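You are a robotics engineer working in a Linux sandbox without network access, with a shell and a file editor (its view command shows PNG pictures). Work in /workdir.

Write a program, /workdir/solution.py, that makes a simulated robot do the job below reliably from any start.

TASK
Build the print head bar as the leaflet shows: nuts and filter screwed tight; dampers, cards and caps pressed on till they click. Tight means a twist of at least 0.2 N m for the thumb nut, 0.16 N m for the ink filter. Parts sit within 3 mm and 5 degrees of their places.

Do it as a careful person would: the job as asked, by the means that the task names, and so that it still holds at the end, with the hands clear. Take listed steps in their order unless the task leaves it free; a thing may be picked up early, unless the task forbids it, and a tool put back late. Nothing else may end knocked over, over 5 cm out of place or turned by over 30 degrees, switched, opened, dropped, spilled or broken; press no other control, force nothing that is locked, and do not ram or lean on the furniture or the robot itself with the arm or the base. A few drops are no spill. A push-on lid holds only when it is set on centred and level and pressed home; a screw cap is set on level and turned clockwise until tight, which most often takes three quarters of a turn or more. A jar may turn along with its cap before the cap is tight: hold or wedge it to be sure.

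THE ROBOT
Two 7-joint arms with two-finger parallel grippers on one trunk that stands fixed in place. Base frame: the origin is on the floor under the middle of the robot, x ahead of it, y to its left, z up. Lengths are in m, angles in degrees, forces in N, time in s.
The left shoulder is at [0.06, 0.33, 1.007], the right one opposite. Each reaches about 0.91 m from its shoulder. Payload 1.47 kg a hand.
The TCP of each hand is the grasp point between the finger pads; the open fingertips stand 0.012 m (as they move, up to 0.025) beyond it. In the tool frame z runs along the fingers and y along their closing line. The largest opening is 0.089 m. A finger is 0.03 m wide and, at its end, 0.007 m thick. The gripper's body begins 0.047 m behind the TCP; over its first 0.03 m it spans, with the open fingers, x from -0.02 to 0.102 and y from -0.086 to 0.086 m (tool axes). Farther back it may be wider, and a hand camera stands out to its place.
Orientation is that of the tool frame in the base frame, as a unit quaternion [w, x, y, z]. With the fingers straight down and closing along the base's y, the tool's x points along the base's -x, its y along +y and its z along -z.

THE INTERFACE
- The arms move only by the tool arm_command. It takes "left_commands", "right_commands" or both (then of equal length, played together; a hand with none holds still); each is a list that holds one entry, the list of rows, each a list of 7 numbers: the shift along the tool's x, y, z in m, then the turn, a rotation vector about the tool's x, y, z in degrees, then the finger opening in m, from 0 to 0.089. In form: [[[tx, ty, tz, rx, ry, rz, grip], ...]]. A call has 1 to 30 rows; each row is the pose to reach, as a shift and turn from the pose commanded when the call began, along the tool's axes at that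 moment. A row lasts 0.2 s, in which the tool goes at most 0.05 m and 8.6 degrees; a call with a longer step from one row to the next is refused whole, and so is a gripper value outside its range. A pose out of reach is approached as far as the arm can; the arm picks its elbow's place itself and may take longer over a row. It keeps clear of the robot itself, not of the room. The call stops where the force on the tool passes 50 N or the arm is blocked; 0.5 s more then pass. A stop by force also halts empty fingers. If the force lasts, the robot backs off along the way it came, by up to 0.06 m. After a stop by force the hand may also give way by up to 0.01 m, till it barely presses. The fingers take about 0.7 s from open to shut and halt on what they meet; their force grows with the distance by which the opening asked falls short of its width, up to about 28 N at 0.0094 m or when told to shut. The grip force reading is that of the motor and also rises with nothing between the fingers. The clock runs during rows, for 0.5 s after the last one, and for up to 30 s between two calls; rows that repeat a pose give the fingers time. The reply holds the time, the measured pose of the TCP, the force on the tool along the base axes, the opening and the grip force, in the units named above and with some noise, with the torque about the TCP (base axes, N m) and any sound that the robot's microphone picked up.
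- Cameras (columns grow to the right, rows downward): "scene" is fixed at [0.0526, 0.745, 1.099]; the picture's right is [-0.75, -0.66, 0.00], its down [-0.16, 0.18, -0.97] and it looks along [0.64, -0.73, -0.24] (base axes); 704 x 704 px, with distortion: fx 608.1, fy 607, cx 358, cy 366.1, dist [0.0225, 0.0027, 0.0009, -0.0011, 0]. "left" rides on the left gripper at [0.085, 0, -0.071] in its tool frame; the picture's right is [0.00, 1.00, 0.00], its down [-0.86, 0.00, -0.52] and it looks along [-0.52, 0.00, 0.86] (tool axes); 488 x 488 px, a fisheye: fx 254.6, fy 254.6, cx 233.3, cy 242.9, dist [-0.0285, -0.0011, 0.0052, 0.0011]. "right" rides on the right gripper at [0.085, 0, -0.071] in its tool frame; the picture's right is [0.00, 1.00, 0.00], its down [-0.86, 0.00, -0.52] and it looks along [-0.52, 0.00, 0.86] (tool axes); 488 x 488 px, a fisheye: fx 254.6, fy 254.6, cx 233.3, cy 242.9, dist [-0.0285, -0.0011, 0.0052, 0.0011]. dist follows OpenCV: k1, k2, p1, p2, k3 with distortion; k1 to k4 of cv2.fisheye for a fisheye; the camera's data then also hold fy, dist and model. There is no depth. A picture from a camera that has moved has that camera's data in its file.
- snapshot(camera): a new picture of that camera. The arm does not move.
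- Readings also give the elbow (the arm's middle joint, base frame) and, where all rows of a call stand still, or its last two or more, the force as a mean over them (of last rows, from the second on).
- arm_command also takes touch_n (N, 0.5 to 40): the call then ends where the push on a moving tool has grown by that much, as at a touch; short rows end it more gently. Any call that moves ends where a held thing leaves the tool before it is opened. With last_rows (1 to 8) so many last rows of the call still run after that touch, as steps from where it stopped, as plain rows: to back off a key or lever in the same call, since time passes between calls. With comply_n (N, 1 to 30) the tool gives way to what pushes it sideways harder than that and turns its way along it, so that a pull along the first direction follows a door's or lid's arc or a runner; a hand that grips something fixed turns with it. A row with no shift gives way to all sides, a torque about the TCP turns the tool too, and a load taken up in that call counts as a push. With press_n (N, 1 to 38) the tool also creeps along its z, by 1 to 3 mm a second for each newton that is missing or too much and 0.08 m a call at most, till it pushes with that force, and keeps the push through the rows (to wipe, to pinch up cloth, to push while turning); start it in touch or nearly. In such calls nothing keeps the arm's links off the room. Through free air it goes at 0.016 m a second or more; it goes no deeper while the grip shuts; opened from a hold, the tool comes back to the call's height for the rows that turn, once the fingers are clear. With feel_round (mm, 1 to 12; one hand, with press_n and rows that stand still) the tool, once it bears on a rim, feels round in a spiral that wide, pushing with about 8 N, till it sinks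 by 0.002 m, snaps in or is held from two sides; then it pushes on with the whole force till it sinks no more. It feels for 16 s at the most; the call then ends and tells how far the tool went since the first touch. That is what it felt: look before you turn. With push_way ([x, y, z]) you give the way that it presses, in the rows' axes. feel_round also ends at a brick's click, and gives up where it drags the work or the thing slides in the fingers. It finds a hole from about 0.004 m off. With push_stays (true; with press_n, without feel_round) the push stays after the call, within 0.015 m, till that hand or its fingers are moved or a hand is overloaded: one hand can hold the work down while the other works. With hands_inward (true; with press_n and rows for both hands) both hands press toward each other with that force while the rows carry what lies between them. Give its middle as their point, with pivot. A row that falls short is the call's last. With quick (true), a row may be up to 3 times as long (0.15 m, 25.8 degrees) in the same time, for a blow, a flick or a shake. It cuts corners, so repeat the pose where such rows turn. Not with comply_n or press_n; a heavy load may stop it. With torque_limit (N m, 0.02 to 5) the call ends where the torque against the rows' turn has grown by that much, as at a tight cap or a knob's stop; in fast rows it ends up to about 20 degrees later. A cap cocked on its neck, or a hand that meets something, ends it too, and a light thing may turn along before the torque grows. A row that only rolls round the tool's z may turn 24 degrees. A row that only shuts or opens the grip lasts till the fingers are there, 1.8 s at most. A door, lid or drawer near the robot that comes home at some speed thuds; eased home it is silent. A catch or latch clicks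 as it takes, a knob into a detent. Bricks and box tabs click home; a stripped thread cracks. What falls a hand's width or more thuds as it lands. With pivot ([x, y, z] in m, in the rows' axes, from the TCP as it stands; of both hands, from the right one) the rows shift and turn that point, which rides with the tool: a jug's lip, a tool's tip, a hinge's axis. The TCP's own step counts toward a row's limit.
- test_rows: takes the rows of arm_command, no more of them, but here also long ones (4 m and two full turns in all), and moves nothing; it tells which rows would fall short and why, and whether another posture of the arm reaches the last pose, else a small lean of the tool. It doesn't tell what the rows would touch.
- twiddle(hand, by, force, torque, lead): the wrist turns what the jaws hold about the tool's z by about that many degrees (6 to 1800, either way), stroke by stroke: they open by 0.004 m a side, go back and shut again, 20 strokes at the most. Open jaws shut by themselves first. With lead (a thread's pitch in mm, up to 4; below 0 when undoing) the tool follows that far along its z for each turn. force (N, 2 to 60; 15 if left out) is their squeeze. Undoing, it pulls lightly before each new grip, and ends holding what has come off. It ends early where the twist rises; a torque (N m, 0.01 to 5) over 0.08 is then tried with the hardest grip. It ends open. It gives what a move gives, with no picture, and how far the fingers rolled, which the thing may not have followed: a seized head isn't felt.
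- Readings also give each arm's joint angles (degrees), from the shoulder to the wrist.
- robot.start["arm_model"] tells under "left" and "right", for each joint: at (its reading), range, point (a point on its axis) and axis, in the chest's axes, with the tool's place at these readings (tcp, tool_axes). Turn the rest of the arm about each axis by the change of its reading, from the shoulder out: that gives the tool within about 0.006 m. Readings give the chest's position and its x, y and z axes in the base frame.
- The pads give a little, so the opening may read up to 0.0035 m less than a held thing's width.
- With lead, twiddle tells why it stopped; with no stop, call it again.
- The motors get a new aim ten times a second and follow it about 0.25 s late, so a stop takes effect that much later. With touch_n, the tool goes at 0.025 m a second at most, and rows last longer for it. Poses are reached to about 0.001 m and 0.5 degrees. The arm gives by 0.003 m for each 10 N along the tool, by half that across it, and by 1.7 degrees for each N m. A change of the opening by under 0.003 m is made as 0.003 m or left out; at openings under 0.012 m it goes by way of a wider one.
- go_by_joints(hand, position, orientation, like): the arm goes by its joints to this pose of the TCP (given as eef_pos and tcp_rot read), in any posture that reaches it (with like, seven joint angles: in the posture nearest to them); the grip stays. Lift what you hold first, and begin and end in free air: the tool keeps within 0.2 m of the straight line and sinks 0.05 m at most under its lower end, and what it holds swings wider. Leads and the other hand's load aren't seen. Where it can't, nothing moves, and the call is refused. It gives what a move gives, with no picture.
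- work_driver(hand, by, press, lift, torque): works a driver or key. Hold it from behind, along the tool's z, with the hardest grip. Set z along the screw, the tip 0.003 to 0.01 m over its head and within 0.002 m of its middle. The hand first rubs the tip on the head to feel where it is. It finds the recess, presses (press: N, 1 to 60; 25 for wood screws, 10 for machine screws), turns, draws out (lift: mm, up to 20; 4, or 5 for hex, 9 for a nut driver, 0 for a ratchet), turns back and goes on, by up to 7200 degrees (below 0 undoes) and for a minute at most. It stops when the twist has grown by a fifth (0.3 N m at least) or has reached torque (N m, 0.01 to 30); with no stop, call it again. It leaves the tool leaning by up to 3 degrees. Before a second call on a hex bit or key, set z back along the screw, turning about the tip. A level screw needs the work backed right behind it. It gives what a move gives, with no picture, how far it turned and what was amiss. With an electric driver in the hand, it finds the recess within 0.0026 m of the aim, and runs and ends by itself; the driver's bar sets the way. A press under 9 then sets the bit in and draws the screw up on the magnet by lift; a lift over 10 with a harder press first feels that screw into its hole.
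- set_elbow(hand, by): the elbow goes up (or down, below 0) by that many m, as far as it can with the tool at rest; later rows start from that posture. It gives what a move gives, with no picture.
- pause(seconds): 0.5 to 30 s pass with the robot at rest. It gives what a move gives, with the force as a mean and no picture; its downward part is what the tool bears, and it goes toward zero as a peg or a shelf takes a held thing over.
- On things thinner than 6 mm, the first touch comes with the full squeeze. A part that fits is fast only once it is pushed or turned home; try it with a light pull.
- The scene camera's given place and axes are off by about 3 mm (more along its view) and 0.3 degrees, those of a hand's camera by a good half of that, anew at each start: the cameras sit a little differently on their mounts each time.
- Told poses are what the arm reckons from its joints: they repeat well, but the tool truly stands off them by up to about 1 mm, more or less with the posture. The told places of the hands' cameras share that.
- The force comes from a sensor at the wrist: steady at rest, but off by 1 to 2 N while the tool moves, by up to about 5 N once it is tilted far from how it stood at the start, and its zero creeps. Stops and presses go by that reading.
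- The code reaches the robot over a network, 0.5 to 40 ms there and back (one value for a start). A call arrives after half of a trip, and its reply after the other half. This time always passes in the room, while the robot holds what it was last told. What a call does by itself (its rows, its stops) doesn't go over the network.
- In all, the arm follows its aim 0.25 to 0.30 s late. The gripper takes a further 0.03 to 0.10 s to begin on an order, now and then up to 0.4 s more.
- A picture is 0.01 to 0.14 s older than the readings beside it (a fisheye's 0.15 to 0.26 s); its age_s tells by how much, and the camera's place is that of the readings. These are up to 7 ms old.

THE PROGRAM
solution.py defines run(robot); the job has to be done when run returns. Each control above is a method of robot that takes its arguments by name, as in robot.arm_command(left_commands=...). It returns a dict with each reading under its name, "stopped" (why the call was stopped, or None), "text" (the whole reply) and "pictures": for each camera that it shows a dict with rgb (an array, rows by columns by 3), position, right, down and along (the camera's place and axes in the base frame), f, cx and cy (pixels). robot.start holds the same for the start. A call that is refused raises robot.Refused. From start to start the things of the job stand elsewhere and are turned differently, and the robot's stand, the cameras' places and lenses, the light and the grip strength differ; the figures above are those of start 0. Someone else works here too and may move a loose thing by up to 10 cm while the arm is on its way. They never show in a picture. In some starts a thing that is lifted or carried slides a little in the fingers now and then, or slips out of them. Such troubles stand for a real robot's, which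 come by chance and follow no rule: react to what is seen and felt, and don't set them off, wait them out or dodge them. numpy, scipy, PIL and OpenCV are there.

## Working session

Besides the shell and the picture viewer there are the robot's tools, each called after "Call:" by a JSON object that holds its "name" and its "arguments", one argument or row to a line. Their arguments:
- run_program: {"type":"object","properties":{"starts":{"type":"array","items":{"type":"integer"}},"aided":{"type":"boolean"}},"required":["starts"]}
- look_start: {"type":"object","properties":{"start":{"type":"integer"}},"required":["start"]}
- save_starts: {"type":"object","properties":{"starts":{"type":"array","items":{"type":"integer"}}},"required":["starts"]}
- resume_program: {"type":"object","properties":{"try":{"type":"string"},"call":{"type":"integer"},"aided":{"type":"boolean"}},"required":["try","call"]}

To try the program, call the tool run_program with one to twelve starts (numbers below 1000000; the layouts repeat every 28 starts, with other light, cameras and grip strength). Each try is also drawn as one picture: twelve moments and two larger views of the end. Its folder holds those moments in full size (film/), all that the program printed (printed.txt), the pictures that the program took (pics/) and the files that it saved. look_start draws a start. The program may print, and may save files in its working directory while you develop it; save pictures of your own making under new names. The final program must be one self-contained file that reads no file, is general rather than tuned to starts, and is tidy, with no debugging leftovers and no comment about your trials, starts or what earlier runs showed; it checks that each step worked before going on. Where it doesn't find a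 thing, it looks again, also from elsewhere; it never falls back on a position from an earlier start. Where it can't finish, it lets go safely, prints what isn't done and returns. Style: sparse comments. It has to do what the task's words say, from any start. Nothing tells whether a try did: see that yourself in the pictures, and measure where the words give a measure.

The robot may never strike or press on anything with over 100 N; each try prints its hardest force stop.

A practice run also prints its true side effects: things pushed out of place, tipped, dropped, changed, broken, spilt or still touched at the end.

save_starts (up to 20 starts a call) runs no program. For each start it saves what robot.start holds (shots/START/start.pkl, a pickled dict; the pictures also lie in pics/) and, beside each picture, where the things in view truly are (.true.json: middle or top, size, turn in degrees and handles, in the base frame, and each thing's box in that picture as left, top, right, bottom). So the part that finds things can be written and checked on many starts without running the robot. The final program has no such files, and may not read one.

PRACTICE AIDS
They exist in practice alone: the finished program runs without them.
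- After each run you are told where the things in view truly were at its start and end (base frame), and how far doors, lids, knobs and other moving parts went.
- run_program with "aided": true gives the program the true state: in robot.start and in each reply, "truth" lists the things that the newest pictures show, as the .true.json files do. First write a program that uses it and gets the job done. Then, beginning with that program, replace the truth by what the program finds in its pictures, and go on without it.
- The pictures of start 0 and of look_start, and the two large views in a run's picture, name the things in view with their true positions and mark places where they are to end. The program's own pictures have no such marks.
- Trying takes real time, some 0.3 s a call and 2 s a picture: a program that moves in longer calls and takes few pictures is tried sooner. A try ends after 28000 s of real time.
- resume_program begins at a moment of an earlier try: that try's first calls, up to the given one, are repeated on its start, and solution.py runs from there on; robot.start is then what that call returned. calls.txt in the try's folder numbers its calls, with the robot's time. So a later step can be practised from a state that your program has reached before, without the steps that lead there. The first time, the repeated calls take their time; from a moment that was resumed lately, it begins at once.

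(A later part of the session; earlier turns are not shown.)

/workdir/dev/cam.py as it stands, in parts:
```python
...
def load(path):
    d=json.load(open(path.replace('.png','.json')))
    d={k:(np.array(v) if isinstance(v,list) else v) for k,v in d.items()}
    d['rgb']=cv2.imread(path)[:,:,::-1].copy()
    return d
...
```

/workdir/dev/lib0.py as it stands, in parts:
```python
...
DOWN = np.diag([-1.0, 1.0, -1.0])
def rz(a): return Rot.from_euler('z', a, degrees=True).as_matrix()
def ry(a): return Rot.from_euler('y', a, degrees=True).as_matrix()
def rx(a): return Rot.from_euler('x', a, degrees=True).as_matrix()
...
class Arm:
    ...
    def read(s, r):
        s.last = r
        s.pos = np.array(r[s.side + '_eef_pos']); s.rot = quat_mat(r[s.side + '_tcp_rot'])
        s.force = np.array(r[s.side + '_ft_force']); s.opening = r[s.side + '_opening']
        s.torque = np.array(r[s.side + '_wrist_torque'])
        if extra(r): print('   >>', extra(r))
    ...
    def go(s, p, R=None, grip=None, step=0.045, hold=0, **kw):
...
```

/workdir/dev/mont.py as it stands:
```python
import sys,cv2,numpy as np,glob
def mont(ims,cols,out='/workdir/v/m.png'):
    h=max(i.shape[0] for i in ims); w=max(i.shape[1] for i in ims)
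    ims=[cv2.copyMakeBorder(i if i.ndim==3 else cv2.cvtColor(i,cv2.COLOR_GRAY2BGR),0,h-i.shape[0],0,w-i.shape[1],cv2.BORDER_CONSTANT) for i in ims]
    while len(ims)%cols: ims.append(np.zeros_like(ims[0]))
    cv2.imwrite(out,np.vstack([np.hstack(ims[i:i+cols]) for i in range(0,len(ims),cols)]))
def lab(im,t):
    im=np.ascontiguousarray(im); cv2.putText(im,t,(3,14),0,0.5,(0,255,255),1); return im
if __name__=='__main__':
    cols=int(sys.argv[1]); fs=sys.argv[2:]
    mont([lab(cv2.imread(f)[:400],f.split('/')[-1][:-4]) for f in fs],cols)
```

View /workdir/v/m.png

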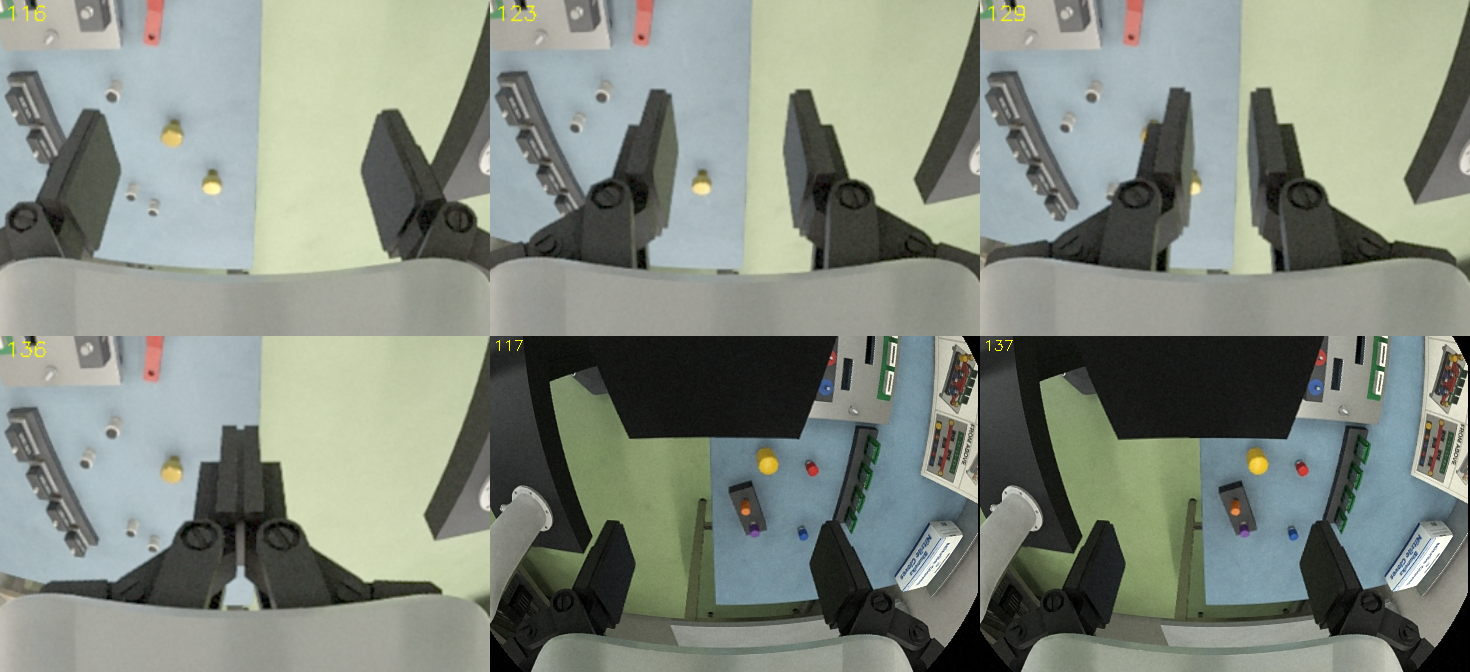

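```bash
cd /workdir/dev; python3 - <<'EOF'
import pickle,numpy as np
from scipy.spatial.transform import Rotation as Rot
np.set_printoptions(precision=4,suppress=True,linewidth=150)
A=[];B=[]
for i in range(28):
    s=pickle.load(open(f'../shots/{i}/start.pkl','rb'))
    for c in ('left','right'):
        p=s['pictures'][c]; m=s['arm_model'][c]; R=np.array(m['tool_axes']).T; R=np.array(s['chest axes']).T@R
        A.append(np.r_[R.T@(p['position']-s[c+'_eef_pos']),R.T@p['right'],R.T@p['along'],p['f'],p['cx'],p['cy'],p['dist']])
A=np.array(A); print(A.mean(0)); print(A.std(0))
EOF
cat > vis.py <<'EOF'
import cv2
import numpy as np
from scipy.spatial import ConvexHull
from scipy.spatial.transform import Rotation

TABLE_Z = 0.74
UP = np.array([0.0, 0.0, 1.0])


# ---------------------------------------------------------------- poses

def pose(p=(0, 0, 0), rot=None):
    T = np.eye(4)
    T[:3, 3] = p
    if rot is not None:
        T[:3, :3] = rot
    return T


def turn(axis, degrees):
    return Rotation.from_euler(axis, degrees, degrees=True).as_matrix()


def flat(x, y, z, yaw=0.0):
    return pose((x, y, z), turn('z', yaw))


def apply(T, points):
    return np.asarray(points, float) @ T[:3, :3].T + T[:3, 3]


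def twist(v):
    """The pose for a shift in m and a rotation vector in radians."""
    return pose(v[:3], Rotation.from_rotvec(v[3:]).as_matrix())


def unit(v):
    return v / np.maximum(np.linalg.norm(v, axis=-1, keepdims=True), 1e-12)


def yaw_of(T):
    return float(np.degrees(np.arctan2(-T[0, 1], T[1, 1])))


inv = np.linalg.inv


# ---------------------------------------------------------------- shapes (written in mm)

COLOURS = dict(
    table=(110, 140, 158), black=(42, 44, 46), pad=(32, 33, 32), slot=(45, 55, 62), dark=(78, 78, 80),
    steel=(150, 148, 142), white=(185, 185, 178), socket=(225, 225, 212), green=(35, 105, 55),
    card=(22, 70, 38), red=(165, 45, 42), blue=(40, 75, 150), purple=(95, 50, 130),
    orange=(195, 110, 45), yellow=(185, 155, 35), brass=(135, 105, 25), hand=(130, 130, 120))


class Solid:
    """A convex body of one colour; `edges` tells whether its outline is used for fitting."""

    def __init__(self, corners, colour, edges=True):
        self.corners = np.asarray(corners, float) / 1000
        self.planes = np.unique(ConvexHull(self.corners).equations.round(7), axis=0)
        self.colour = np.array(COLOURS[colour], float)
        self.edges = edges
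        self.middle = self.corners.mean(0)
        self.radius = np.linalg.norm(self.corners - self.middle, axis=1).max()

    def entry(self, origin, rays):
        """How far each ray goes before it enters the solid."""
        out = np.full(len(rays), np.inf)
        to = self.middle - origin
        near = to @ to - (rays @ to) ** 2 < self.radius ** 2
        if near.any():
            slope = rays[near] @ self.planes[:, :3].T
            slope[np.abs(slope) < 1e-9] = 1e-9
            t = -(self.planes[:, :3] @ origin + self.planes[:, 3]) / slope
            first, last = np.where(slope < 0, t, 0).max(1), np.where(slope > 0, t, np.inf).min(1)
            out[near] = np.where((first < last) & (first > 0), first, np.inf)
        return out


def box(dx, dy, z0, z1, colour, x=0.0, y=0.0, edges=True):
    return Solid([(x + a * dx / 2, y + b * dy / 2, z) for a in (-1, 1) for b in (-1, 1) for z in (z0, z1)],
                 colour, edges)


def drum(rings, colour, x=0.0, y=0.0, edges=True):
    """A round body from (height, diameter) pairs."""
    a = np.arange(24) * np.pi / 12
    return Solid([(x + 0.503 * d * np.cos(t), y + 0.503 * d * np.sin(t), z) for z, d in rings for t in a],
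                 colour, edges)


def first_hit(bodies, origin, rays):
    """The solid that each ray meets first (an index into the flat list, -1 for none)."""
    depth, which, k = np.full(len(rays), np.inf), np.full(len(rays), -1), 0
    for solids, T in bodies:
        o, d = (origin - T[:3, 3]) @ T[:3, :3], rays @ T[:3, :3]
        for solid in solids:
            t = solid.entry(o, d)
            which[t < depth] = k
            depth = np.minimum(depth, t)
            k += 1
    return which


# ---------------------------------------------------------------- pictures

MOUNT = pose((0.085, 0, -0.071), np.array([[0, 1, 0], [-0.8565, 0, -0.5162], [-0.5162, 0, 0.8565]]).T)


class View:
    """A picture of a hand camera. `mount` is the camera's true pose in its told pose."""

    def __init__(self, pic, mount=np.eye(4)):
        self.told = pose(pic['position'], np.array([pic['right'], pic['down'], pic['along']]).T)
        self.tool = self.told @ inv(MOUNT)
        self.focal = np.array([pic['f'], pic['fy']])
        self.centre = np.array([pic['cx'], pic['cy']])
        self.k = pic['dist']
        self.remount(mount)
        self.rgb = np.asarray(pic['rgb'], np.float32)
        self.size = np.array(self.rgb.shape[1::-1])
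        self.balance()

    def remount(self, mount):
        self.T = self.told @ mount
        self.origin = self.T[:3, 3]

    def bend(self, angle):
        t = angle * angle
        return 1 + t * (self.k[0] + t * (self.k[1] + t * (self.k[2] + t * self.k[3])))

    def project(self, points):
        q = (points - self.origin) @ self.T[:3, :3]
        r = np.hypot(q[..., 0], q[..., 1]) + 1e-12
        angle = np.arctan2(r, q[..., 2])
        return q[..., :2] * (angle * self.bend(angle) / r)[..., None] * self.focal + self.centre

    def rays(self, pixels):
        q = (np.asarray(pixels, float) - self.centre) / self.focal
        r = np.linalg.norm(q, axis=-1) + 1e-12
        angle = r
        for _ in range(5):
            angle = r / self.bend(angle)
        return np.concatenate([q * (np.sin(angle) / r)[..., None], np.cos(angle)[..., None]], -1) @ self.T[:3, :3].T

    def on_level(self, pixels, z):
        d = self.rays(pixels)
        return self.origin + d * ((z - self.origin[2]) / np.minimum(d[..., 2], -1e-3))[..., None]

    def shows(self, pixels, margin=6):
        """Inside the lens circle and not behind the gripper's body."""
        u, v = pixels[..., 0], pixels[..., 1]
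        return ((u > margin) & (u < self.size[0] - margin) & (v > margin) & (v < 0.78 * self.size[1])
                & (np.linalg.norm(pixels - self.centre, axis=-1) < 0.52 * self.size[0] - margin))

    def sample(self, pixels):
        shape = pixels.shape[:-1]
        at = pixels.reshape(-1, 2).astype(np.float32)
        n = len(at)
        at = np.concatenate([at, np.zeros((-n % 1024, 2), np.float32)]).reshape(-1, 1024, 2)
        out = cv2.remap(self.rgb, at, None, cv2.INTER_LINEAR, borderMode=cv2.BORDER_REPLICATE)
        return out.reshape(-1, 3)[:n].reshape(*shape, 3)

    def balance(self):
        """Scale the colours so that the bench top has its usual one."""
        grid = np.stack(np.meshgrid(*[np.arange(10, s, 8.0) for s in self.size]), -1).reshape(-1, 2)
        at, seen = self.on_level(grid, TABLE_Z), self.sample(grid)
        top = self.shows(grid) & (np.abs(at[:, 0] - 0.70) < 0.2) & (np.abs(at[:, 1]) < 0.55) & (seen.sum(1) > 150)
        if top.sum() > 30:
            blue = (seen[top, 2] - seen[top, 0]) / seen[top].sum(1)
            bench = seen[top][blue > 0.6 * np.percentile(blue, 90)]
            if len(bench) > 10:
                self.rgb = self.rgb * (COLOURS['table'] / np.median(bench, 0)).astype(np.float32)


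class Outline:
    """Points on the visible outlines of a body, each with the colour step expected across it."""

    def __init__(self, view, solids, T, others=(), spacing=3.0):
        self.view = view
        eye = apply(inv(T), view.origin)
        points, tangents, owner = [np.zeros((0, 3))], [np.zeros((0, 3))], []
        self.index = []
        for k, solid in enumerate(solids):
            q = (apply(T, solid.corners) - view.origin)
            ahead = unit(q.mean(0))
            if not solid.edges or (q @ ahead).min() < 0.005:
                continue
            right = unit(np.cross(view.T[:3, 1], ahead))
            plane = q @ np.array([right, np.cross(ahead, right)]).T / (q @ ahead)[:, None]
            ring = ConvexHull(plane).vertices
            path = solid.corners[np.r_[ring, ring[0]]]
            run = np.r_[0, np.cumsum(np.linalg.norm(np.diff(unit(path - eye), axis=0), axis=1))] * view.focal[0]
            n = max(8, int(run[-1] / spacing))
            at = (np.arange(n) + 0.5) * run[-1] / n
            i = np.searchsorted(run, at) - 1
            share = (at - run[i]) / (run[i + 1] - run[i])
            points.append(path[i] + share[:, None] * (path[i + 1] - path[i]))
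            tangents.append(unit(path[i + 1] - path[i]))
            owner += [k] * n
            self.index += [(k, ring[a], ring[(a + 1) % len(ring)], s) for a, s in zip(i, share)]
        points, tangents, owner = np.vstack(points), np.vstack(tangents), np.array(owner, int)
        pixels = view.project(apply(T, points))
        along = unit(view.project(apply(T, points + 1e-4 * tangents)) - pixels)
        normals = along[:, ::-1] * (1, -1)
        bodies = [(solids, T), *others]
        colours = np.array([s.colour for group, _ in bodies for s in group] + [COLOURS['table']])
        hits = first_hit(bodies, view.origin, np.vstack([view.rays(pixels + k * normals) for k in (-1, 1, 2.5)]))
        inner, outer, beyond = hits.reshape(3, -1)
        a, b = colours[owner], colours[outer]
        # the colour mix that tells the two sides apart best, whatever their shading
        spread = 0.09 * (a[:, :, None] * a[:, None] + b[:, :, None] * b[:, None]) + 80 * np.eye(3)
        mix = np.linalg.solve(spread, (a - b)[..., None])[..., 0]
        contrast = (mix * (a - b)).sum(1)
        keep = view.shows(pixels) & (inner == owner) & (outer == beyond) & (contrast > 1.5)
        self.points, self.normals, self.owner = points[keep], normals[keep], owner[keep]
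        self.mix = mix[keep] / contrast[keep, None]
        self.index = np.array(self.index).reshape(-1, 4)[keep]

    def pixels(self, T):
        return self.view.project(apply(T, self.points))

    def steps(self, pixels, gap=1.3):
        """The colour step across the outline at these pixels, about 1 where it is as expected."""
        across = self.view.sample(pixels - gap * self.normals) - self.view.sample(pixels + gap * self.normals)
        return (across * self.mix).sum(-1)

    def search(self, T, reach):
        """Where the nearest strong edge lies for each point, and how well it shows."""
        pixels = self.pixels(T)
        offsets = np.arange(-reach, reach + 0.01, 0.5)
        steps = self.steps(pixels + offsets[:, None, None] * self.normals, 1.0)
        peak = (steps[1:-1] >= steps[:-2]) & (steps[1:-1] > steps[2:])
        rank = np.where(peak, steps[1:-1] * (1 - 0.4 * (offsets[1:-1, None] / reach) ** 2), -1)
        i, n = rank.argmax(0) + 1, np.arange(len(pixels))
        before, top, after = steps[i - 1, n], steps[i, n], steps[i + 1, n]
        shift = offsets[i] + 0.25 * (before - after) / np.minimum(before - 2 * top + after, -1e-6)
        weight = np.where(rank.max(0) > 0.1, np.clip(top / 0.4, 0, 1), 0)
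        return pixels + np.where(weight > 0, shift, 0)[:, None] * self.normals, weight

    def misfit(self, T, edges):
        return ((self.pixels(T) - edges) * self.normals).sum(1)


def solve(misfit, weight, x, prior, scale, rounds=4):
    """Robust least squares; `prior` holds each unknown's expected spread about zero."""
    for _ in range(rounds):
        r = misfit(x)
        J = np.stack([(misfit(x + e * 1e-3) - r) / 1e-3 for e in np.diag(prior)], 1)
        w = weight / (1 + (r / scale) ** 2) ** 2 / 1.5 ** 2
        x = x - prior * np.linalg.solve(J.T @ (J * w[:, None]) + np.eye(len(x)), J.T @ (w * r) + x / prior)
    return x
EOF
cat > dv.py <<'EOF'
from vis import *
from cam import load,save
from mont import mont,lab
import glob
np.set_printoptions(precision=4,suppress=True,linewidth=160)
def V(run,n,mount=np.eye(4)):
    f=glob.glob(f'/workdir/runs/{run}*/pics/{n:03d}_*t.png')[0]
    v=View(load(f),mount); v.side='left' if 'left' in f.split('/')[-1] else 'right'; return v
def overlay(v,items,S=2,crop=None,name='',gamma=0.8):
    im=np.clip(255*(np.clip(v.rgb,0,None)/255)**gamma,0,255).astype(np.uint8)[:,:,::-1]
    im=cv2.resize(im,None,fx=S,fy=S,interpolation=cv2.INTER_CUBIC)
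    allp=[]
    for o,T in items:
        if not len(o.points): continue
        e,w=o.search(T,3); r=o.misfit(T,e); px=o.pixels(T); allp.append(px)
        for p,ww,rr in zip(px,w,r):
            c=(0,255,0) if ww>0 and abs(rr)<0.7 else ((0,200,255) if ww>0 else (0,0,255))
            q=((p+0.5)*S-0.5).round().astype(int); cv2.rectangle(im,tuple(q),tuple(q+1),c,-1)
    if crop is not None:
        if np.isscalar(crop):
            m=np.vstack(allp); m=(m.min(0)+m.max(0))/2; x0,y0=np.clip(m-crop/2,0,488-crop).astype(int); crop=(x0,y0,x0+crop,y0+crop)
        im=im[crop[1]*S:crop[3]*S,crop[0]*S:crop[2]*S]
    return lab(im,name)
EOF
cat > id1.py <<'EOF'
from dv import *
D=dict(pz=26,pw=150,pl=270,px=0,sx=18,sx2=-18,sy1=66,sy2=22,sl=47,sw=14.5,kx=54,kz=38,kl=36,kw=12,ksl=27,ksw=3,gl=192,gw=26,gx=54,gz=27.6,
  mx=-58,mw=26,ml=214,mz=48,yo=34,yp=-6,yr=-45,yb=-85,rd=22,ho=12,hp=14,ky1=66,ky2=22)
def build(d):
    g=lambda k:d[k]
    S=[box(d['pw'],d['pl'],d['pz']-8,d['pz'],'steel',x=d['px'],edges=False),
       box(d['pw'],d['pl'],d['pz'],d['pz']+.02,'steel',x=d['px'])]
    for x,y in [(d['sx'],d['sy1']),(d['sx'],-d['sy2']),(d['sx2'],d['sy2']),(d['sx2'],-d['sy1'])]:
        S.append(box(d['sw'],d['sl'],d['pz'],d['pz']+.05,'slot',x,y))
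    S.append(box(d['gw'],d['gl'],d['pz'],d['gz'],'green',d['gx']))
    for y in (d['ky1'],d['ky2'],-d['ky2'],-d['ky1']):
        S.append(box(d['kw'],d['kl'],d['gz'],d['kz'],'socket',d['kx'],y))
        S.append(box(d['ksw'],d['ksl'],d['kz'],d['kz']+.05,'dark',d['kx'],y))
    S.append(box(d['mw'],d['ml'],d['pz'],d['mz'],'dark',d['mx']))
    for y,c in ((d['yo'],'orange'),(d['yp'],'purple'),(d['yr'],'red'),(d['yb'],'blue')):
        S.append(drum([(d['mz'],d['rd']),(d['mz']+.05,d['rd'])],c,d['mx'],y))
    for y,h in ((d['yo'],d['ho']),(d['yp'],d['hp'])): S.append(drum([(d['mz'],h),(d['mz']+.1,h)],'black',d['mx'],y))
    for y in (d['yr'],d['yb']): S.append(drum([(d['mz'],6),(d['mz']+12,6)],'steel',d['mx'],y,edges=False))
    return S
if __name__=='__main__':
    vs=[V('008',n) for n in (49,52,57,103,105,110)]
    T=flat(0.692,0,0.74)
    S=build(D)
    mont([overlay(v,[(Outline(v,S,T),T)],2,(40,20,440,300)) for v in vs[1:5:3]+vs[2:6:3]],2)
EOF
python3 id1.py
```

```text
[  0.0851  -0.0001  -0.0705  -0.0001   1.       0.0001  -0.517   -0.0001   0.856  254.6    233.3    242.9     -0.0285  -0.0011   0.0052   0.0011]
[0.0004 0.0004 0.0002 0.0008 0.     0.0007 0.0007 0.0007 0.0004 0.     0.     0.     0.     0.     0.     0.    ]
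```

View /workdir/v/m.png

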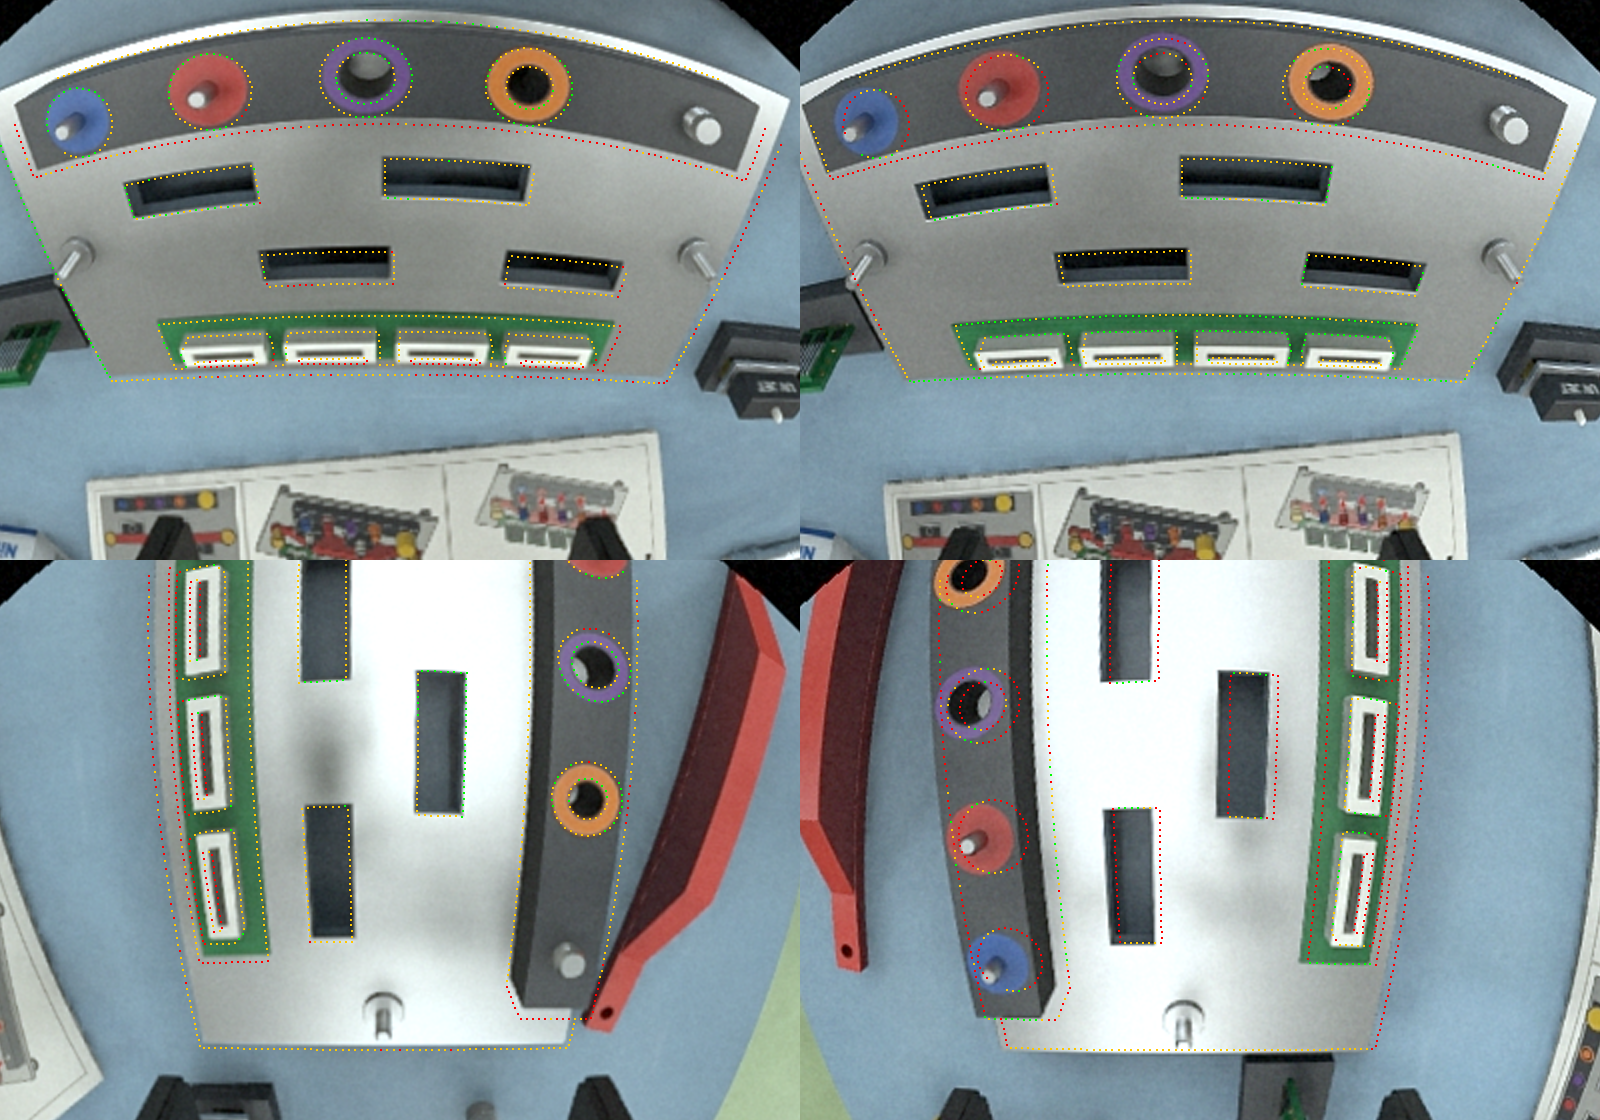

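```bash
cd /workdir; cat > dev/e2.py <<'EOF'
def run(robot):
    L, R = Arm(robot, 'left'), Arm(robot, 'right')
    t0=time.time()
    log=[]
    def mv(A,p,Rm,**k):
        A.p,A.R=A.pos.copy(),A.rot.copy()
        return A.go(p,Rm,**k)
    def snap(A):
        r=robot.snapshot(camera=A.side); A.read(r); pic=r['pictures'][A.side]
        log.append((A.side,A.pos,A.rot,{k:v for k,v in pic.items() if k!='rgb'},A.opening,r[A.side+'_joint angles'],A.p,A.R))
    for A,B,s in ((L,R,1),(R,L,-1)):
        mv(B,[0.42,-0.45*s,1.0],rz(-90*s)@DOWN if B is R or 0 else B.rot)
        mv(A,[0.5,0.25*s,1.0],rz(20*s)@DOWN)
        for p,yaw,pitch,roll in [((0.68,0.02,0.90),10,15,0),((0.66,0.04,0.88),90,0,10),((0.66,0.0,0.88),135,10,10),((0.62,0.0,0.88),180,0,0),((0.66,0.0,0.86),180,20,0),((0.68,-0.05,0.85),180,30,0),((0.66,0.07,0.85),180,10,0),((0.64,0.0,0.88),225,10,0),((0.66,-0.03,0.88),270,10,10)]:
            p=np.array(p)*[1,s,1]; Rm=ry(-pitch)@rx(-roll*s)@rz(yaw*s)@DOWN
            mv(A,p,Rm,hold=2); snap(A)
        mv(A,[0.55,0.3*s,0.93],rz(180*s)@DOWN)
        for g in (0.06,0.04,0.03,0.015,0.0,0.089):
            mv(A,A.pos,A.rot,grip=g,hold=5); snap(A)
    pickle.dump(log,open('log.pkl','wb'))
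    print(time.time()-t0)
EOF
cat dev/lib0.py dev/e2.py > solution.py
```

```text
(no output)
```

Call:
{"name": "run_program", "arguments": {
  "starts": [27,8,100,1001]
}}

```text
start 27: the program crashed; ended at 8 s after 4 calls; force stops 0; side effects: none; picture: runs/009_start27/film.png
truly, at the start (base frame, m): print head middle [0.753, 0.405, 0.768], turned -87.0 degrees; print head middle [0.757, 0.34, 0.768], turned -87.0 degrees; print head middle [0.761, 0.274, 0.768], turned -87.0 degrees; print head middle [0.765, 0.208, 0.768], turned -87.0 degrees; clamp bridge middle [0.562, 0.018, 0.757], turned -103.0 degrees; ink heater middle [0.536, -0.282, 0.768], turned -71.0 degrees; level sensor middle [0.555, -0.335, 0.766], turned -71.0 degrees; ink damper middle [0.632, 0.413, 0.752], turned -97.0 degrees; ink damper middle [0.658, 0.377, 0.752], turned -97.0 degrees; ink damper middle [0.687, 0.245, 0.752], turned -57.0 degrees; ink damper middle [0.641, 0.197, 0.752], turned -123.0 degrees; thumb nut middle [0.539, 0.339, 0.755], turned -57.0 degrees; thumb nut middle [0.579, 0.251, 0.755], turned -80.0 degrees; driver card middle [0.736, -0.176, 0.77], turned -90.0 degrees; driver card middle [0.737, -0.224, 0.77], turned -90.0 degrees; driver card middle [0.737, -0.272, 0.77], turned -90.0 degrees
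truly, at the end (base frame, m): print head middle [0.753, 0.405, 0.768], turned -87.0 degrees; print head middle [0.757, 0.34, 0.768], turned -87.0 degrees; print head middle [0.761, 0.274, 0.768], turned -87.0 degrees; print head middle [0.765, 0.208, 0.768], turned -87.0 degrees; clamp bridge middle [0.562, 0.018, 0.757], turned -103.0 degrees; ink heater middle [0.536, -0.282, 0.768], turned -71.0 degrees; level sensor middle [0.555, -0.335, 0.766], turned -71.0 degrees; ink damper middle [0.632, 0.413, 0.752], turned -97.0 degrees; ink damper middle [0.658, 0.377, 0.752], turned -97.0 degrees; ink damper middle [0.687, 0.245, 0.752], turned -57.0 degrees; ink damper middle [0.641, 0.197, 0.752], turned -123.0 degrees; thumb nut middle [0.539, 0.339, 0.755], turned -57.0 degrees; thumb nut middle [0.579, 0.251, 0.755], turned -80.0 degrees; driver card middle [0.736, -0.176, 0.77], turned -90.0 degrees; driver card middle [0.737, -0.224, 0.77], turned -90.0 degrees; driver card middle [0.737, -0.272, 0.77], turned -90.0 degrees
Traceback (most recent call last):
  File "solution.py", line 74, in run
    mv(A,p,Rm,hold=2); snap(A)
                       ~~~~^^^
  File "solution.py", line 67, in snap
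    r=robot.snapshot(camera=A.side); A.read(r); pic=r['pictures'][A.side]
                                     ~~~~~~^^^
  File "solution.py", line 23, in read
    s.pos = np.array(r[s.side + '_eef_pos']); s.rot = quat_mat(r[s.side + '_tcp_rot'])
                     ~^^^^^^^^^^^^^^^^^^^^^
KeyError: 'left_eef_pos'

start 8: the program crashed; ended at 7 s after 4 calls; force stops 0; side effects: none; picture: runs/009_start8/film.png
truly, at the start (base frame, m): print head middle [0.765, 0.412, 0.768], turned -90.0 degrees; print head middle [0.765, 0.346, 0.768], turned -90.0 degrees; print head middle [0.764, 0.28, 0.768], turned -90.0 degrees; print head middle [0.764, 0.214, 0.768], turned -90.0 degrees; clamp bridge middle [0.527, -0.004, 0.757], turned -88.0 degrees; ink heater middle [0.58, -0.216, 0.768], turned -102.0 degrees; level sensor middle [0.569, -0.271, 0.766], turned -102.0 degrees; ink damper middle [0.664, 0.393, 0.752], turned -78.0 degrees; ink damper middle [0.564, 0.24, 0.752], turned -95.0 degrees; ink damper middle [0.696, 0.269, 0.752], turned -126.0 degrees; ink damper middle [0.709, 0.232, 0.752], turned -95.0 degrees; thumb nut middle [0.562, 0.348, 0.755], turned -99.0 degrees; thumb nut middle [0.542, 0.292, 0.755], turned -77.0 degrees; driver card middle [0.756, -0.251, 0.77], turned -104.0 degrees; driver card middle [0.744, -0.297, 0.77], turned -104.0 degrees; driver card middle [0.733, -0.344, 0.77], turned -104.0 degrees
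truly, at the end (base frame, m): print head middle [0.765, 0.412, 0.768], turned -90.0 degrees; print head middle [0.765, 0.346, 0.768], turned -90.0 degrees; print head middle [0.764, 0.28, 0.768], turned -90.0 degrees; print head middle [0.764, 0.214, 0.768], turned -90.0 degrees; clamp bridge middle [0.527, -0.004, 0.757], turned -88.0 degrees; ink heater middle [0.58, -0.216, 0.768], turned -102.0 degrees; level sensor middle [0.569, -0.271, 0.766], turned -102.0 degrees; ink damper middle [0.664, 0.393, 0.752], turned -78.0 degrees; ink damper middle [0.564, 0.24, 0.752], turned -95.0 degrees; ink damper middle [0.696, 0.269, 0.752], turned -126.0 degrees; ink damper middle [0.709, 0.232, 0.752], turned -95.0 degrees; thumb nut middle [0.562, 0.348, 0.755], turned -99.0 degrees; thumb nut middle [0.542, 0.292, 0.755], turned -77.0 degrees; driver card middle [0.756, -0.251, 0.77], turned -104.0 degrees; driver card middle [0.744, -0.297, 0.77], turned -104.0 degrees; driver card middle [0.733, -0.344, 0.77], turned -104.0 degrees
Traceback (most recent call last):
  File "solution.py", line 74, in run
    mv(A,p,Rm,hold=2); snap(A)
                       ~~~~^^^
  File "solution.py", line 67, in snap
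    r=robot.snapshot(camera=A.side); A.read(r); pic=r['pictures'][A.side]
                                     ~~~~~~^^^
  File "solution.py", line 23, in read
    s.pos = np.array(r[s.side + '_eef_pos']); s.rot = quat_mat(r[s.side + '_tcp_rot'])
                     ~^^^^^^^^^^^^^^^^^^^^^
KeyError: 'left_eef_pos'

start 100: the program crashed; ended at 7 s after 4 calls; force stops 0; side effects: none; picture: runs/009_start100/film.png
truly, at the start (base frame, m): print head middle [0.774, 0.379, 0.768], turned -87.0 degrees; print head middle [0.778, 0.313, 0.768], turned -87.0 degrees; print head middle [0.782, 0.247, 0.768], turned -87.0 degrees; print head middle [0.786, 0.181, 0.768], turned -87.0 degrees; clamp bridge middle [0.562, 0.098, 0.757], turned -76.0 degrees; ink heater middle [0.581, -0.312, 0.768], turned -91.0 degrees; level sensor middle [0.58, -0.368, 0.766], turned -91.0 degrees; ink damper middle [0.534, 0.316, 0.752], turned -125.0 degrees; ink damper middle [0.536, 0.257, 0.752], turned -96.0 degrees; ink damper middle [0.639, 0.319, 0.752], turned -92.0 degrees; ink damper middle [0.663, 0.164, 0.752], turned -112.0 degrees; thumb nut middle [0.578, 0.374, 0.755], turned -96.0 degrees; thumb nut middle [0.583, 0.287, 0.755], turned -63.0 degrees; driver card middle [0.737, -0.245, 0.77], turned -97.0 degrees; driver card middle [0.731, -0.293, 0.77], turned -97.0 degrees; driver card middle [0.726, -0.34, 0.77], turned -97.0 degrees
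truly, at the end (base frame, m): print head middle [0.774, 0.379, 0.768], turned -87.0 degrees; print head middle [0.778, 0.313, 0.768], turned -87.0 degrees; print head middle [0.782, 0.247, 0.768], turned -87.0 degrees; print head middle [0.786, 0.181, 0.768], turned -87.0 degrees; clamp bridge middle [0.562, 0.098, 0.757], turned -76.0 degrees; ink heater middle [0.581, -0.312, 0.768], turned -91.0 degrees; level sensor middle [0.58, -0.368, 0.766], turned -91.0 degrees; ink damper middle [0.534, 0.316, 0.752], turned -125.0 degrees; ink damper middle [0.536, 0.257, 0.752], turned -96.0 degrees; ink damper middle [0.639, 0.319, 0.752], turned -92.0 degrees; ink damper middle [0.663, 0.164, 0.752], turned -112.0 degrees; thumb nut middle [0.578, 0.374, 0.755], turned -96.0 degrees; thumb nut middle [0.583, 0.287, 0.755], turned -63.0 degrees; driver card middle [0.737, -0.245, 0.77], turned -97.0 degrees; driver card middle [0.731, -0.293, 0.77], turned -97.0 degrees; driver card middle [0.726, -0.34, 0.77], turned -97.0 degrees
Traceback (most recent call last):
  File "solution.py", line 74, in run
    mv(A,p,Rm,hold=2); snap(A)
                       ~~~~^^^
  File "solution.py", line 67, in snap
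    r=robot.snapshot(camera=A.side); A.read(r); pic=r['pictures'][A.side]
                                     ~~~~~~^^^
  File "solution.py", line 23, in read
    s.pos = np.array(r[s.side + '_eef_pos']); s.rot = quat_mat(r[s.side + '_tcp_rot'])
                     ~^^^^^^^^^^^^^^^^^^^^^
KeyError: 'left_eef_pos'

start 1001: the program crashed; ended at 7 s after 4 calls; force stops 0; side effects: none; picture: runs/009_start1001/film.png
truly, at the start (base frame, m): print head middle [0.735, 0.399, 0.768], turned -101.0 degrees; print head middle [0.723, 0.334, 0.768], turned -101.0 degrees; print head middle [0.711, 0.27, 0.768], turned -101.0 degrees; print head middle [0.699, 0.205, 0.768], turned -101.0 degrees; clamp bridge middle [0.545, -0.086, 0.757], turned -99.0 degrees; ink heater middle [0.562, -0.265, 0.768], turned -68.0 degrees; level sensor middle [0.583, -0.316, 0.766], turned -68.0 degrees; ink damper middle [0.59, 0.314, 0.752], turned -125.0 degrees; ink damper middle [0.528, 0.29, 0.752], turned -95.0 degrees; ink damper middle [0.638, 0.321, 0.752], turned -111.0 degrees; ink damper middle [0.623, 0.216, 0.752], turned -104.0 degrees; thumb nut middle [0.556, 0.372, 0.755], turned -62.0 degrees; thumb nut middle [0.541, 0.243, 0.755], turned -115.0 degrees; driver card middle [0.701, -0.203, 0.77], turned -91.0 degrees; driver card middle [0.699, -0.251, 0.77], turned -91.0 degrees; driver card middle [0.698, -0.299, 0.77], turned -91.0 degrees
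truly, at the end (base frame, m): print head middle [0.735, 0.399, 0.768], turned -101.0 degrees; print head middle [0.723, 0.334, 0.768], turned -101.0 degrees; print head middle [0.711, 0.27, 0.768], turned -101.0 degrees; print head middle [0.699, 0.205, 0.768], turned -101.0 degrees; clamp bridge middle [0.545, -0.086, 0.757], turned -99.0 degrees; ink heater middle [0.562, -0.265, 0.768], turned -68.0 degrees; level sensor middle [0.583, -0.316, 0.766], turned -68.0 degrees; ink damper middle [0.59, 0.314, 0.752], turned -125.0 degrees; ink damper middle [0.528, 0.29, 0.752], turned -95.0 degrees; ink damper middle [0.638, 0.321, 0.752], turned -111.0 degrees; ink damper middle [0.623, 0.216, 0.752], turned -104.0 degrees; thumb nut middle [0.556, 0.372, 0.755], turned -62.0 degrees; thumb nut middle [0.541, 0.243, 0.755], turned -115.0 degrees; driver card middle [0.701, -0.203, 0.77], turned -91.0 degrees; driver card middle [0.699, -0.251, 0.77], turned -91.0 degrees; driver card middle [0.698, -0.299, 0.77], turned -91.0 degrees
Traceback (most recent call last):
  File "solution.py", line 74, in run
    mv(A,p,Rm,hold=2); snap(A)
                       ~~~~^^^
  File "solution.py", line 67, in snap
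    r=robot.snapshot(camera=A.side); A.read(r); pic=r['pictures'][A.side]
                                     ~~~~~~^^^
  File "solution.py", line 23, in read
    s.pos = np.array(r[s.side + '_eef_pos']); s.rot = quat_mat(r[s.side + '_tcp_rot'])
                     ~^^^^^^^^^^^^^^^^^^^^^
KeyError: 'left_eef_pos'
```

```bash
cd /workdir; ls runs; ls runs/*start8
```

```text
003_start2
004_start0
005_start0
006_start0
007_start0
008_start27
009_start100
009_start1001
009_start27
009_start8
calls.txt
film
film.png
pics
printed.txt
solution.py
```

```bash
cd /workdir; sed -i "s/r=robot.snapshot(camera=A.side); A.read(r); pic/r=robot.snapshot(camera=A.side); pic/; s/A.opening,r\[A.side+'_joint angles'\]/A.opening,A.last[A.side+'_joint angles']/" dev/e2.py; cat dev/lib0.py dev/e2.py > solution.py
```

```text
(no output)
```

Call:
{"name": "run_program", "arguments": {
  "starts": [27]
}}

```text
start 27: the program ran to its end; ended at 79 s after 66 calls; force stops 0; side effects: none; picture: runs/010_start27/film.png
truly, at the start (base frame, m): print head middle [0.753, 0.405, 0.768], turned -87.0 degrees; print head middle [0.757, 0.34, 0.768], turned -87.0 degrees; print head middle [0.761, 0.274, 0.768], turned -87.0 degrees; print head middle [0.765, 0.208, 0.768], turned -87.0 degrees; clamp bridge middle [0.562, 0.018, 0.757], turned -103.0 degrees; ink heater middle [0.536, -0.282, 0.768], turned -71.0 degrees; level sensor middle [0.555, -0.335, 0.766], turned -71.0 degrees; ink damper middle [0.632, 0.413, 0.752], turned -97.0 degrees; ink damper middle [0.658, 0.377, 0.752], turned -97.0 degrees; ink damper middle [0.687, 0.245, 0.752], turned -57.0 degrees; ink damper middle [0.641, 0.197, 0.752], turned -123.0 degrees; thumb nut middle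 [0.539, 0.339, 0.755], turned -57.0 degrees; thumb nut middle [0.579, 0.251, 0.755], turned -80.0 degrees; driver card middle [0.736, -0.176, 0.77], turned -90.0 degrees; driver card middle [0.737, -0.224, 0.77], turned -90.0 degrees; driver card middle [0.737, -0.272, 0.77], turned -90.0 degrees
truly, at the end (base frame, m): print head middle [0.753, 0.405, 0.768], turned -87.0 degrees; print head middle [0.757, 0.34, 0.768], turned -87.0 degrees; print head middle [0.761, 0.274, 0.768], turned -87.0 degrees; print head middle [0.765, 0.208, 0.768], turned -87.0 degrees; clamp bridge middle [0.562, 0.018, 0.757], turned -103.0 degrees; ink heater middle [0.536, -0.282, 0.768], turned -71.0 degrees; level sensor middle [0.555, -0.335, 0.766], turned -71.0 degrees; ink damper middle [0.632, 0.413, 0.752], turned -97.0 degrees; ink damper middle [0.658, 0.377, 0.752], turned -97.0 degrees; ink damper middle [0.687, 0.245, 0.752], turned -57.0 degrees; ink damper middle [0.641, 0.197, 0.752], turned -123.0 degrees; thumb nut middle [0.539, 0.339, 0.755], turned -57.0 degrees; thumb nut middle [0.579, 0.251, 0.755], turned -80.0 degrees; driver card middle [0.736, -0.176, 0.77], turned -90.0 degrees; driver card middle [0.737, -0.224, 0.77], turned -90.0 degrees; driver card middle [0.737, -0.272, 0.77], turned -90.0 degrees
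112.90747785568237
```

```bash
cd /workdir; ls . runs/010*
```

```text
.:
dev
pics
runs
shots
solution.py
start0
v

runs/010_start27:
calls.txt
film
film.png
log.pkl
pics
printed.txt
solution.py
```

Call:
{"name": "run_program", "arguments": {
  "starts": [8,100,1001]
}}

```text
start 8: the program ran to its end; ended at 78 s after 66 calls; force stops 0; side effects: none; picture: runs/011_start8/film.png
truly, at the start (base frame, m): print head middle [0.765, 0.412, 0.768], turned -90.0 degrees; print head middle [0.765, 0.346, 0.768], turned -90.0 degrees; print head middle [0.764, 0.28, 0.768], turned -90.0 degrees; print head middle [0.764, 0.214, 0.768], turned -90.0 degrees; clamp bridge middle [0.527, -0.004, 0.757], turned -88.0 degrees; ink heater middle [0.58, -0.216, 0.768], turned -102.0 degrees; level sensor middle [0.569, -0.271, 0.766], turned -102.0 degrees; ink damper middle [0.664, 0.393, 0.752], turned -78.0 degrees; ink damper middle [0.564, 0.24, 0.752], turned -95.0 degrees; ink damper middle [0.696, 0.269, 0.752], turned -126.0 degrees; ink damper middle [0.709, 0.232, 0.752], turned -95.0 degrees; thumb nut middle [0.562, 0.348, 0.755], turned -99.0 degrees; thumb nut middle [0.542, 0.292, 0.755], turned -77.0 degrees; driver card middle [0.756, -0.251, 0.77], turned -104.0 degrees; driver card middle [0.744, -0.297, 0.77], turned -104.0 degrees; driver card middle [0.733, -0.344, 0.77], turned -104.0 degrees
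truly, at the end (base frame, m): print head middle [0.765, 0.412, 0.768], turned -90.0 degrees; print head middle [0.765, 0.346, 0.768], turned -90.0 degrees; print head middle [0.764, 0.28, 0.768], turned -90.0 degrees; print head middle [0.764, 0.214, 0.768], turned -90.0 degrees; clamp bridge middle [0.527, -0.004, 0.757], turned -88.0 degrees; ink heater middle [0.58, -0.216, 0.768], turned -102.0 degrees; level sensor middle [0.569, -0.271, 0.766], turned -102.0 degrees; ink damper middle [0.664, 0.393, 0.752], turned -78.0 degrees; ink damper middle [0.564, 0.24, 0.752], turned -95.0 degrees; ink damper middle [0.696, 0.269, 0.752], turned -126.0 degrees; ink damper middle [0.709, 0.232, 0.752], turned -95.0 degrees; thumb nut middle [0.562, 0.348, 0.755], turned -99.0 degrees; thumb nut middle [0.542, 0.292, 0.755], turned -77.0 degrees; driver card middle [0.756, -0.251, 0.77], turned -104.0 degrees; driver card middle [0.744, -0.297, 0.77], turned -104.0 degrees; driver card middle [0.733, -0.344, 0.77], turned -104.0 degrees
120.38033699989319

start 100: the program ran to its end; ended at 78 s after 66 calls; force stops 0; side effects: none; picture: runs/011_start100/film.png
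truly, at the start (base frame, m): print head middle [0.774, 0.379, 0.768], turned -87.0 degrees; print head middle [0.778, 0.313, 0.768], turned -87.0 degrees; print head middle [0.782, 0.247, 0.768], turned -87.0 degrees; print head middle [0.786, 0.181, 0.768], turned -87.0 degrees; clamp bridge middle [0.562, 0.098, 0.757], turned -76.0 degrees; ink heater middle [0.581, -0.312, 0.768], turned -91.0 degrees; level sensor middle [0.58, -0.368, 0.766], turned -91.0 degrees; ink damper middle [0.534, 0.316, 0.752], turned -125.0 degrees; ink damper middle [0.536, 0.257, 0.752], turned -96.0 degrees; ink damper middle [0.639, 0.319, 0.752], turned -92.0 degrees; ink damper middle [0.663, 0.164, 0.752], turned -112.0 degrees; thumb nut middle [0.578, 0.374, 0.755], turned -96.0 degrees; thumb nut middle [0.583, 0.287, 0.755], turned -63.0 degrees; driver card middle [0.737, -0.245, 0.77], turned -97.0 degrees; driver card middle [0.731, -0.293, 0.77], turned -97.0 degrees; driver card middle [0.726, -0.34, 0.77], turned -97.0 degrees
truly, at the end (base frame, m): print head middle [0.774, 0.379, 0.768], turned -87.0 degrees; print head middle [0.778, 0.313, 0.768], turned -87.0 degrees; print head middle [0.782, 0.247, 0.768], turned -87.0 degrees; print head middle [0.786, 0.181, 0.768], turned -87.0 degrees; clamp bridge middle [0.562, 0.098, 0.757], turned -76.0 degrees; ink heater middle [0.581, -0.312, 0.768], turned -91.0 degrees; level sensor middle [0.58, -0.368, 0.766], turned -91.0 degrees; ink damper middle [0.534, 0.316, 0.752], turned -125.0 degrees; ink damper middle [0.536, 0.257, 0.752], turned -96.0 degrees; ink damper middle [0.639, 0.319, 0.752], turned -92.0 degrees; ink damper middle [0.663, 0.164, 0.752], turned -112.0 degrees; thumb nut middle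 [0.578, 0.374, 0.755], turned -96.0 degrees; thumb nut middle [0.583, 0.287, 0.755], turned -63.0 degrees; driver card middle [0.737, -0.245, 0.77], turned -97.0 degrees; driver card middle [0.731, -0.293, 0.77], turned -97.0 degrees; driver card middle [0.726, -0.34, 0.77], turned -97.0 degrees
122.3368890285492

start 1001: the program ran to its end; ended at 81 s after 66 calls; force stops 0; side effects: none; picture: runs/011_start1001/film.png
truly, at the start (base frame, m): print head middle [0.735, 0.399, 0.768], turned -101.0 degrees; print head middle [0.723, 0.334, 0.768], turned -101.0 degrees; print head middle [0.711, 0.27, 0.768], turned -101.0 degrees; print head middle [0.699, 0.205, 0.768], turned -101.0 degrees; clamp bridge middle [0.545, -0.086, 0.757], turned -99.0 degrees; ink heater middle [0.562, -0.265, 0.768], turned -68.0 degrees; level sensor middle [0.583, -0.316, 0.766], turned -68.0 degrees; ink damper middle [0.59, 0.314, 0.752], turned -125.0 degrees; ink damper middle [0.528, 0.29, 0.752], turned -95.0 degrees; ink damper middle [0.638, 0.321, 0.752], turned -111.0 degrees; ink damper middle [0.623, 0.216, 0.752], turned -104.0 degrees; thumb nut middle [0.556, 0.372, 0.755], turned -62.0 degrees; thumb nut middle [0.541, 0.243, 0.755], turned -115.0 degrees; driver card middle [0.701, -0.203, 0.77], turned -91.0 degrees; driver card middle [0.699, -0.251, 0.77], turned -91.0 degrees; driver card middle [0.698, -0.299, 0.77], turned -91.0 degrees
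truly, at the end (base frame, m): print head middle [0.735, 0.399, 0.768], turned -101.0 degrees; print head middle [0.723, 0.334, 0.768], turned -101.0 degrees; print head middle [0.711, 0.27, 0.768], turned -101.0 degrees; print head middle [0.699, 0.205, 0.768], turned -101.0 degrees; clamp bridge middle [0.545, -0.086, 0.757], turned -99.0 degrees; ink heater middle [0.562, -0.265, 0.768], turned -68.0 degrees; level sensor middle [0.583, -0.316, 0.766], turned -68.0 degrees; ink damper middle [0.59, 0.314, 0.752], turned -125.0 degrees; ink damper middle [0.528, 0.29, 0.752], turned -95.0 degrees; ink damper middle [0.638, 0.321, 0.752], turned -111.0 degrees; ink damper middle [0.623, 0.216, 0.752], turned -104.0 degrees; thumb nut middle [0.556, 0.372, 0.755], turned -62.0 degrees; thumb nut middle [0.541, 0.243, 0.755], turned -115.0 degrees; driver card middle [0.701, -0.203, 0.77], turned -91.0 degrees; driver card middle [0.699, -0.251, 0.77], turned -91.0 degrees; driver card middle [0.698, -0.299, 0.77], turned -91.0 degrees
124.91458988189697
```

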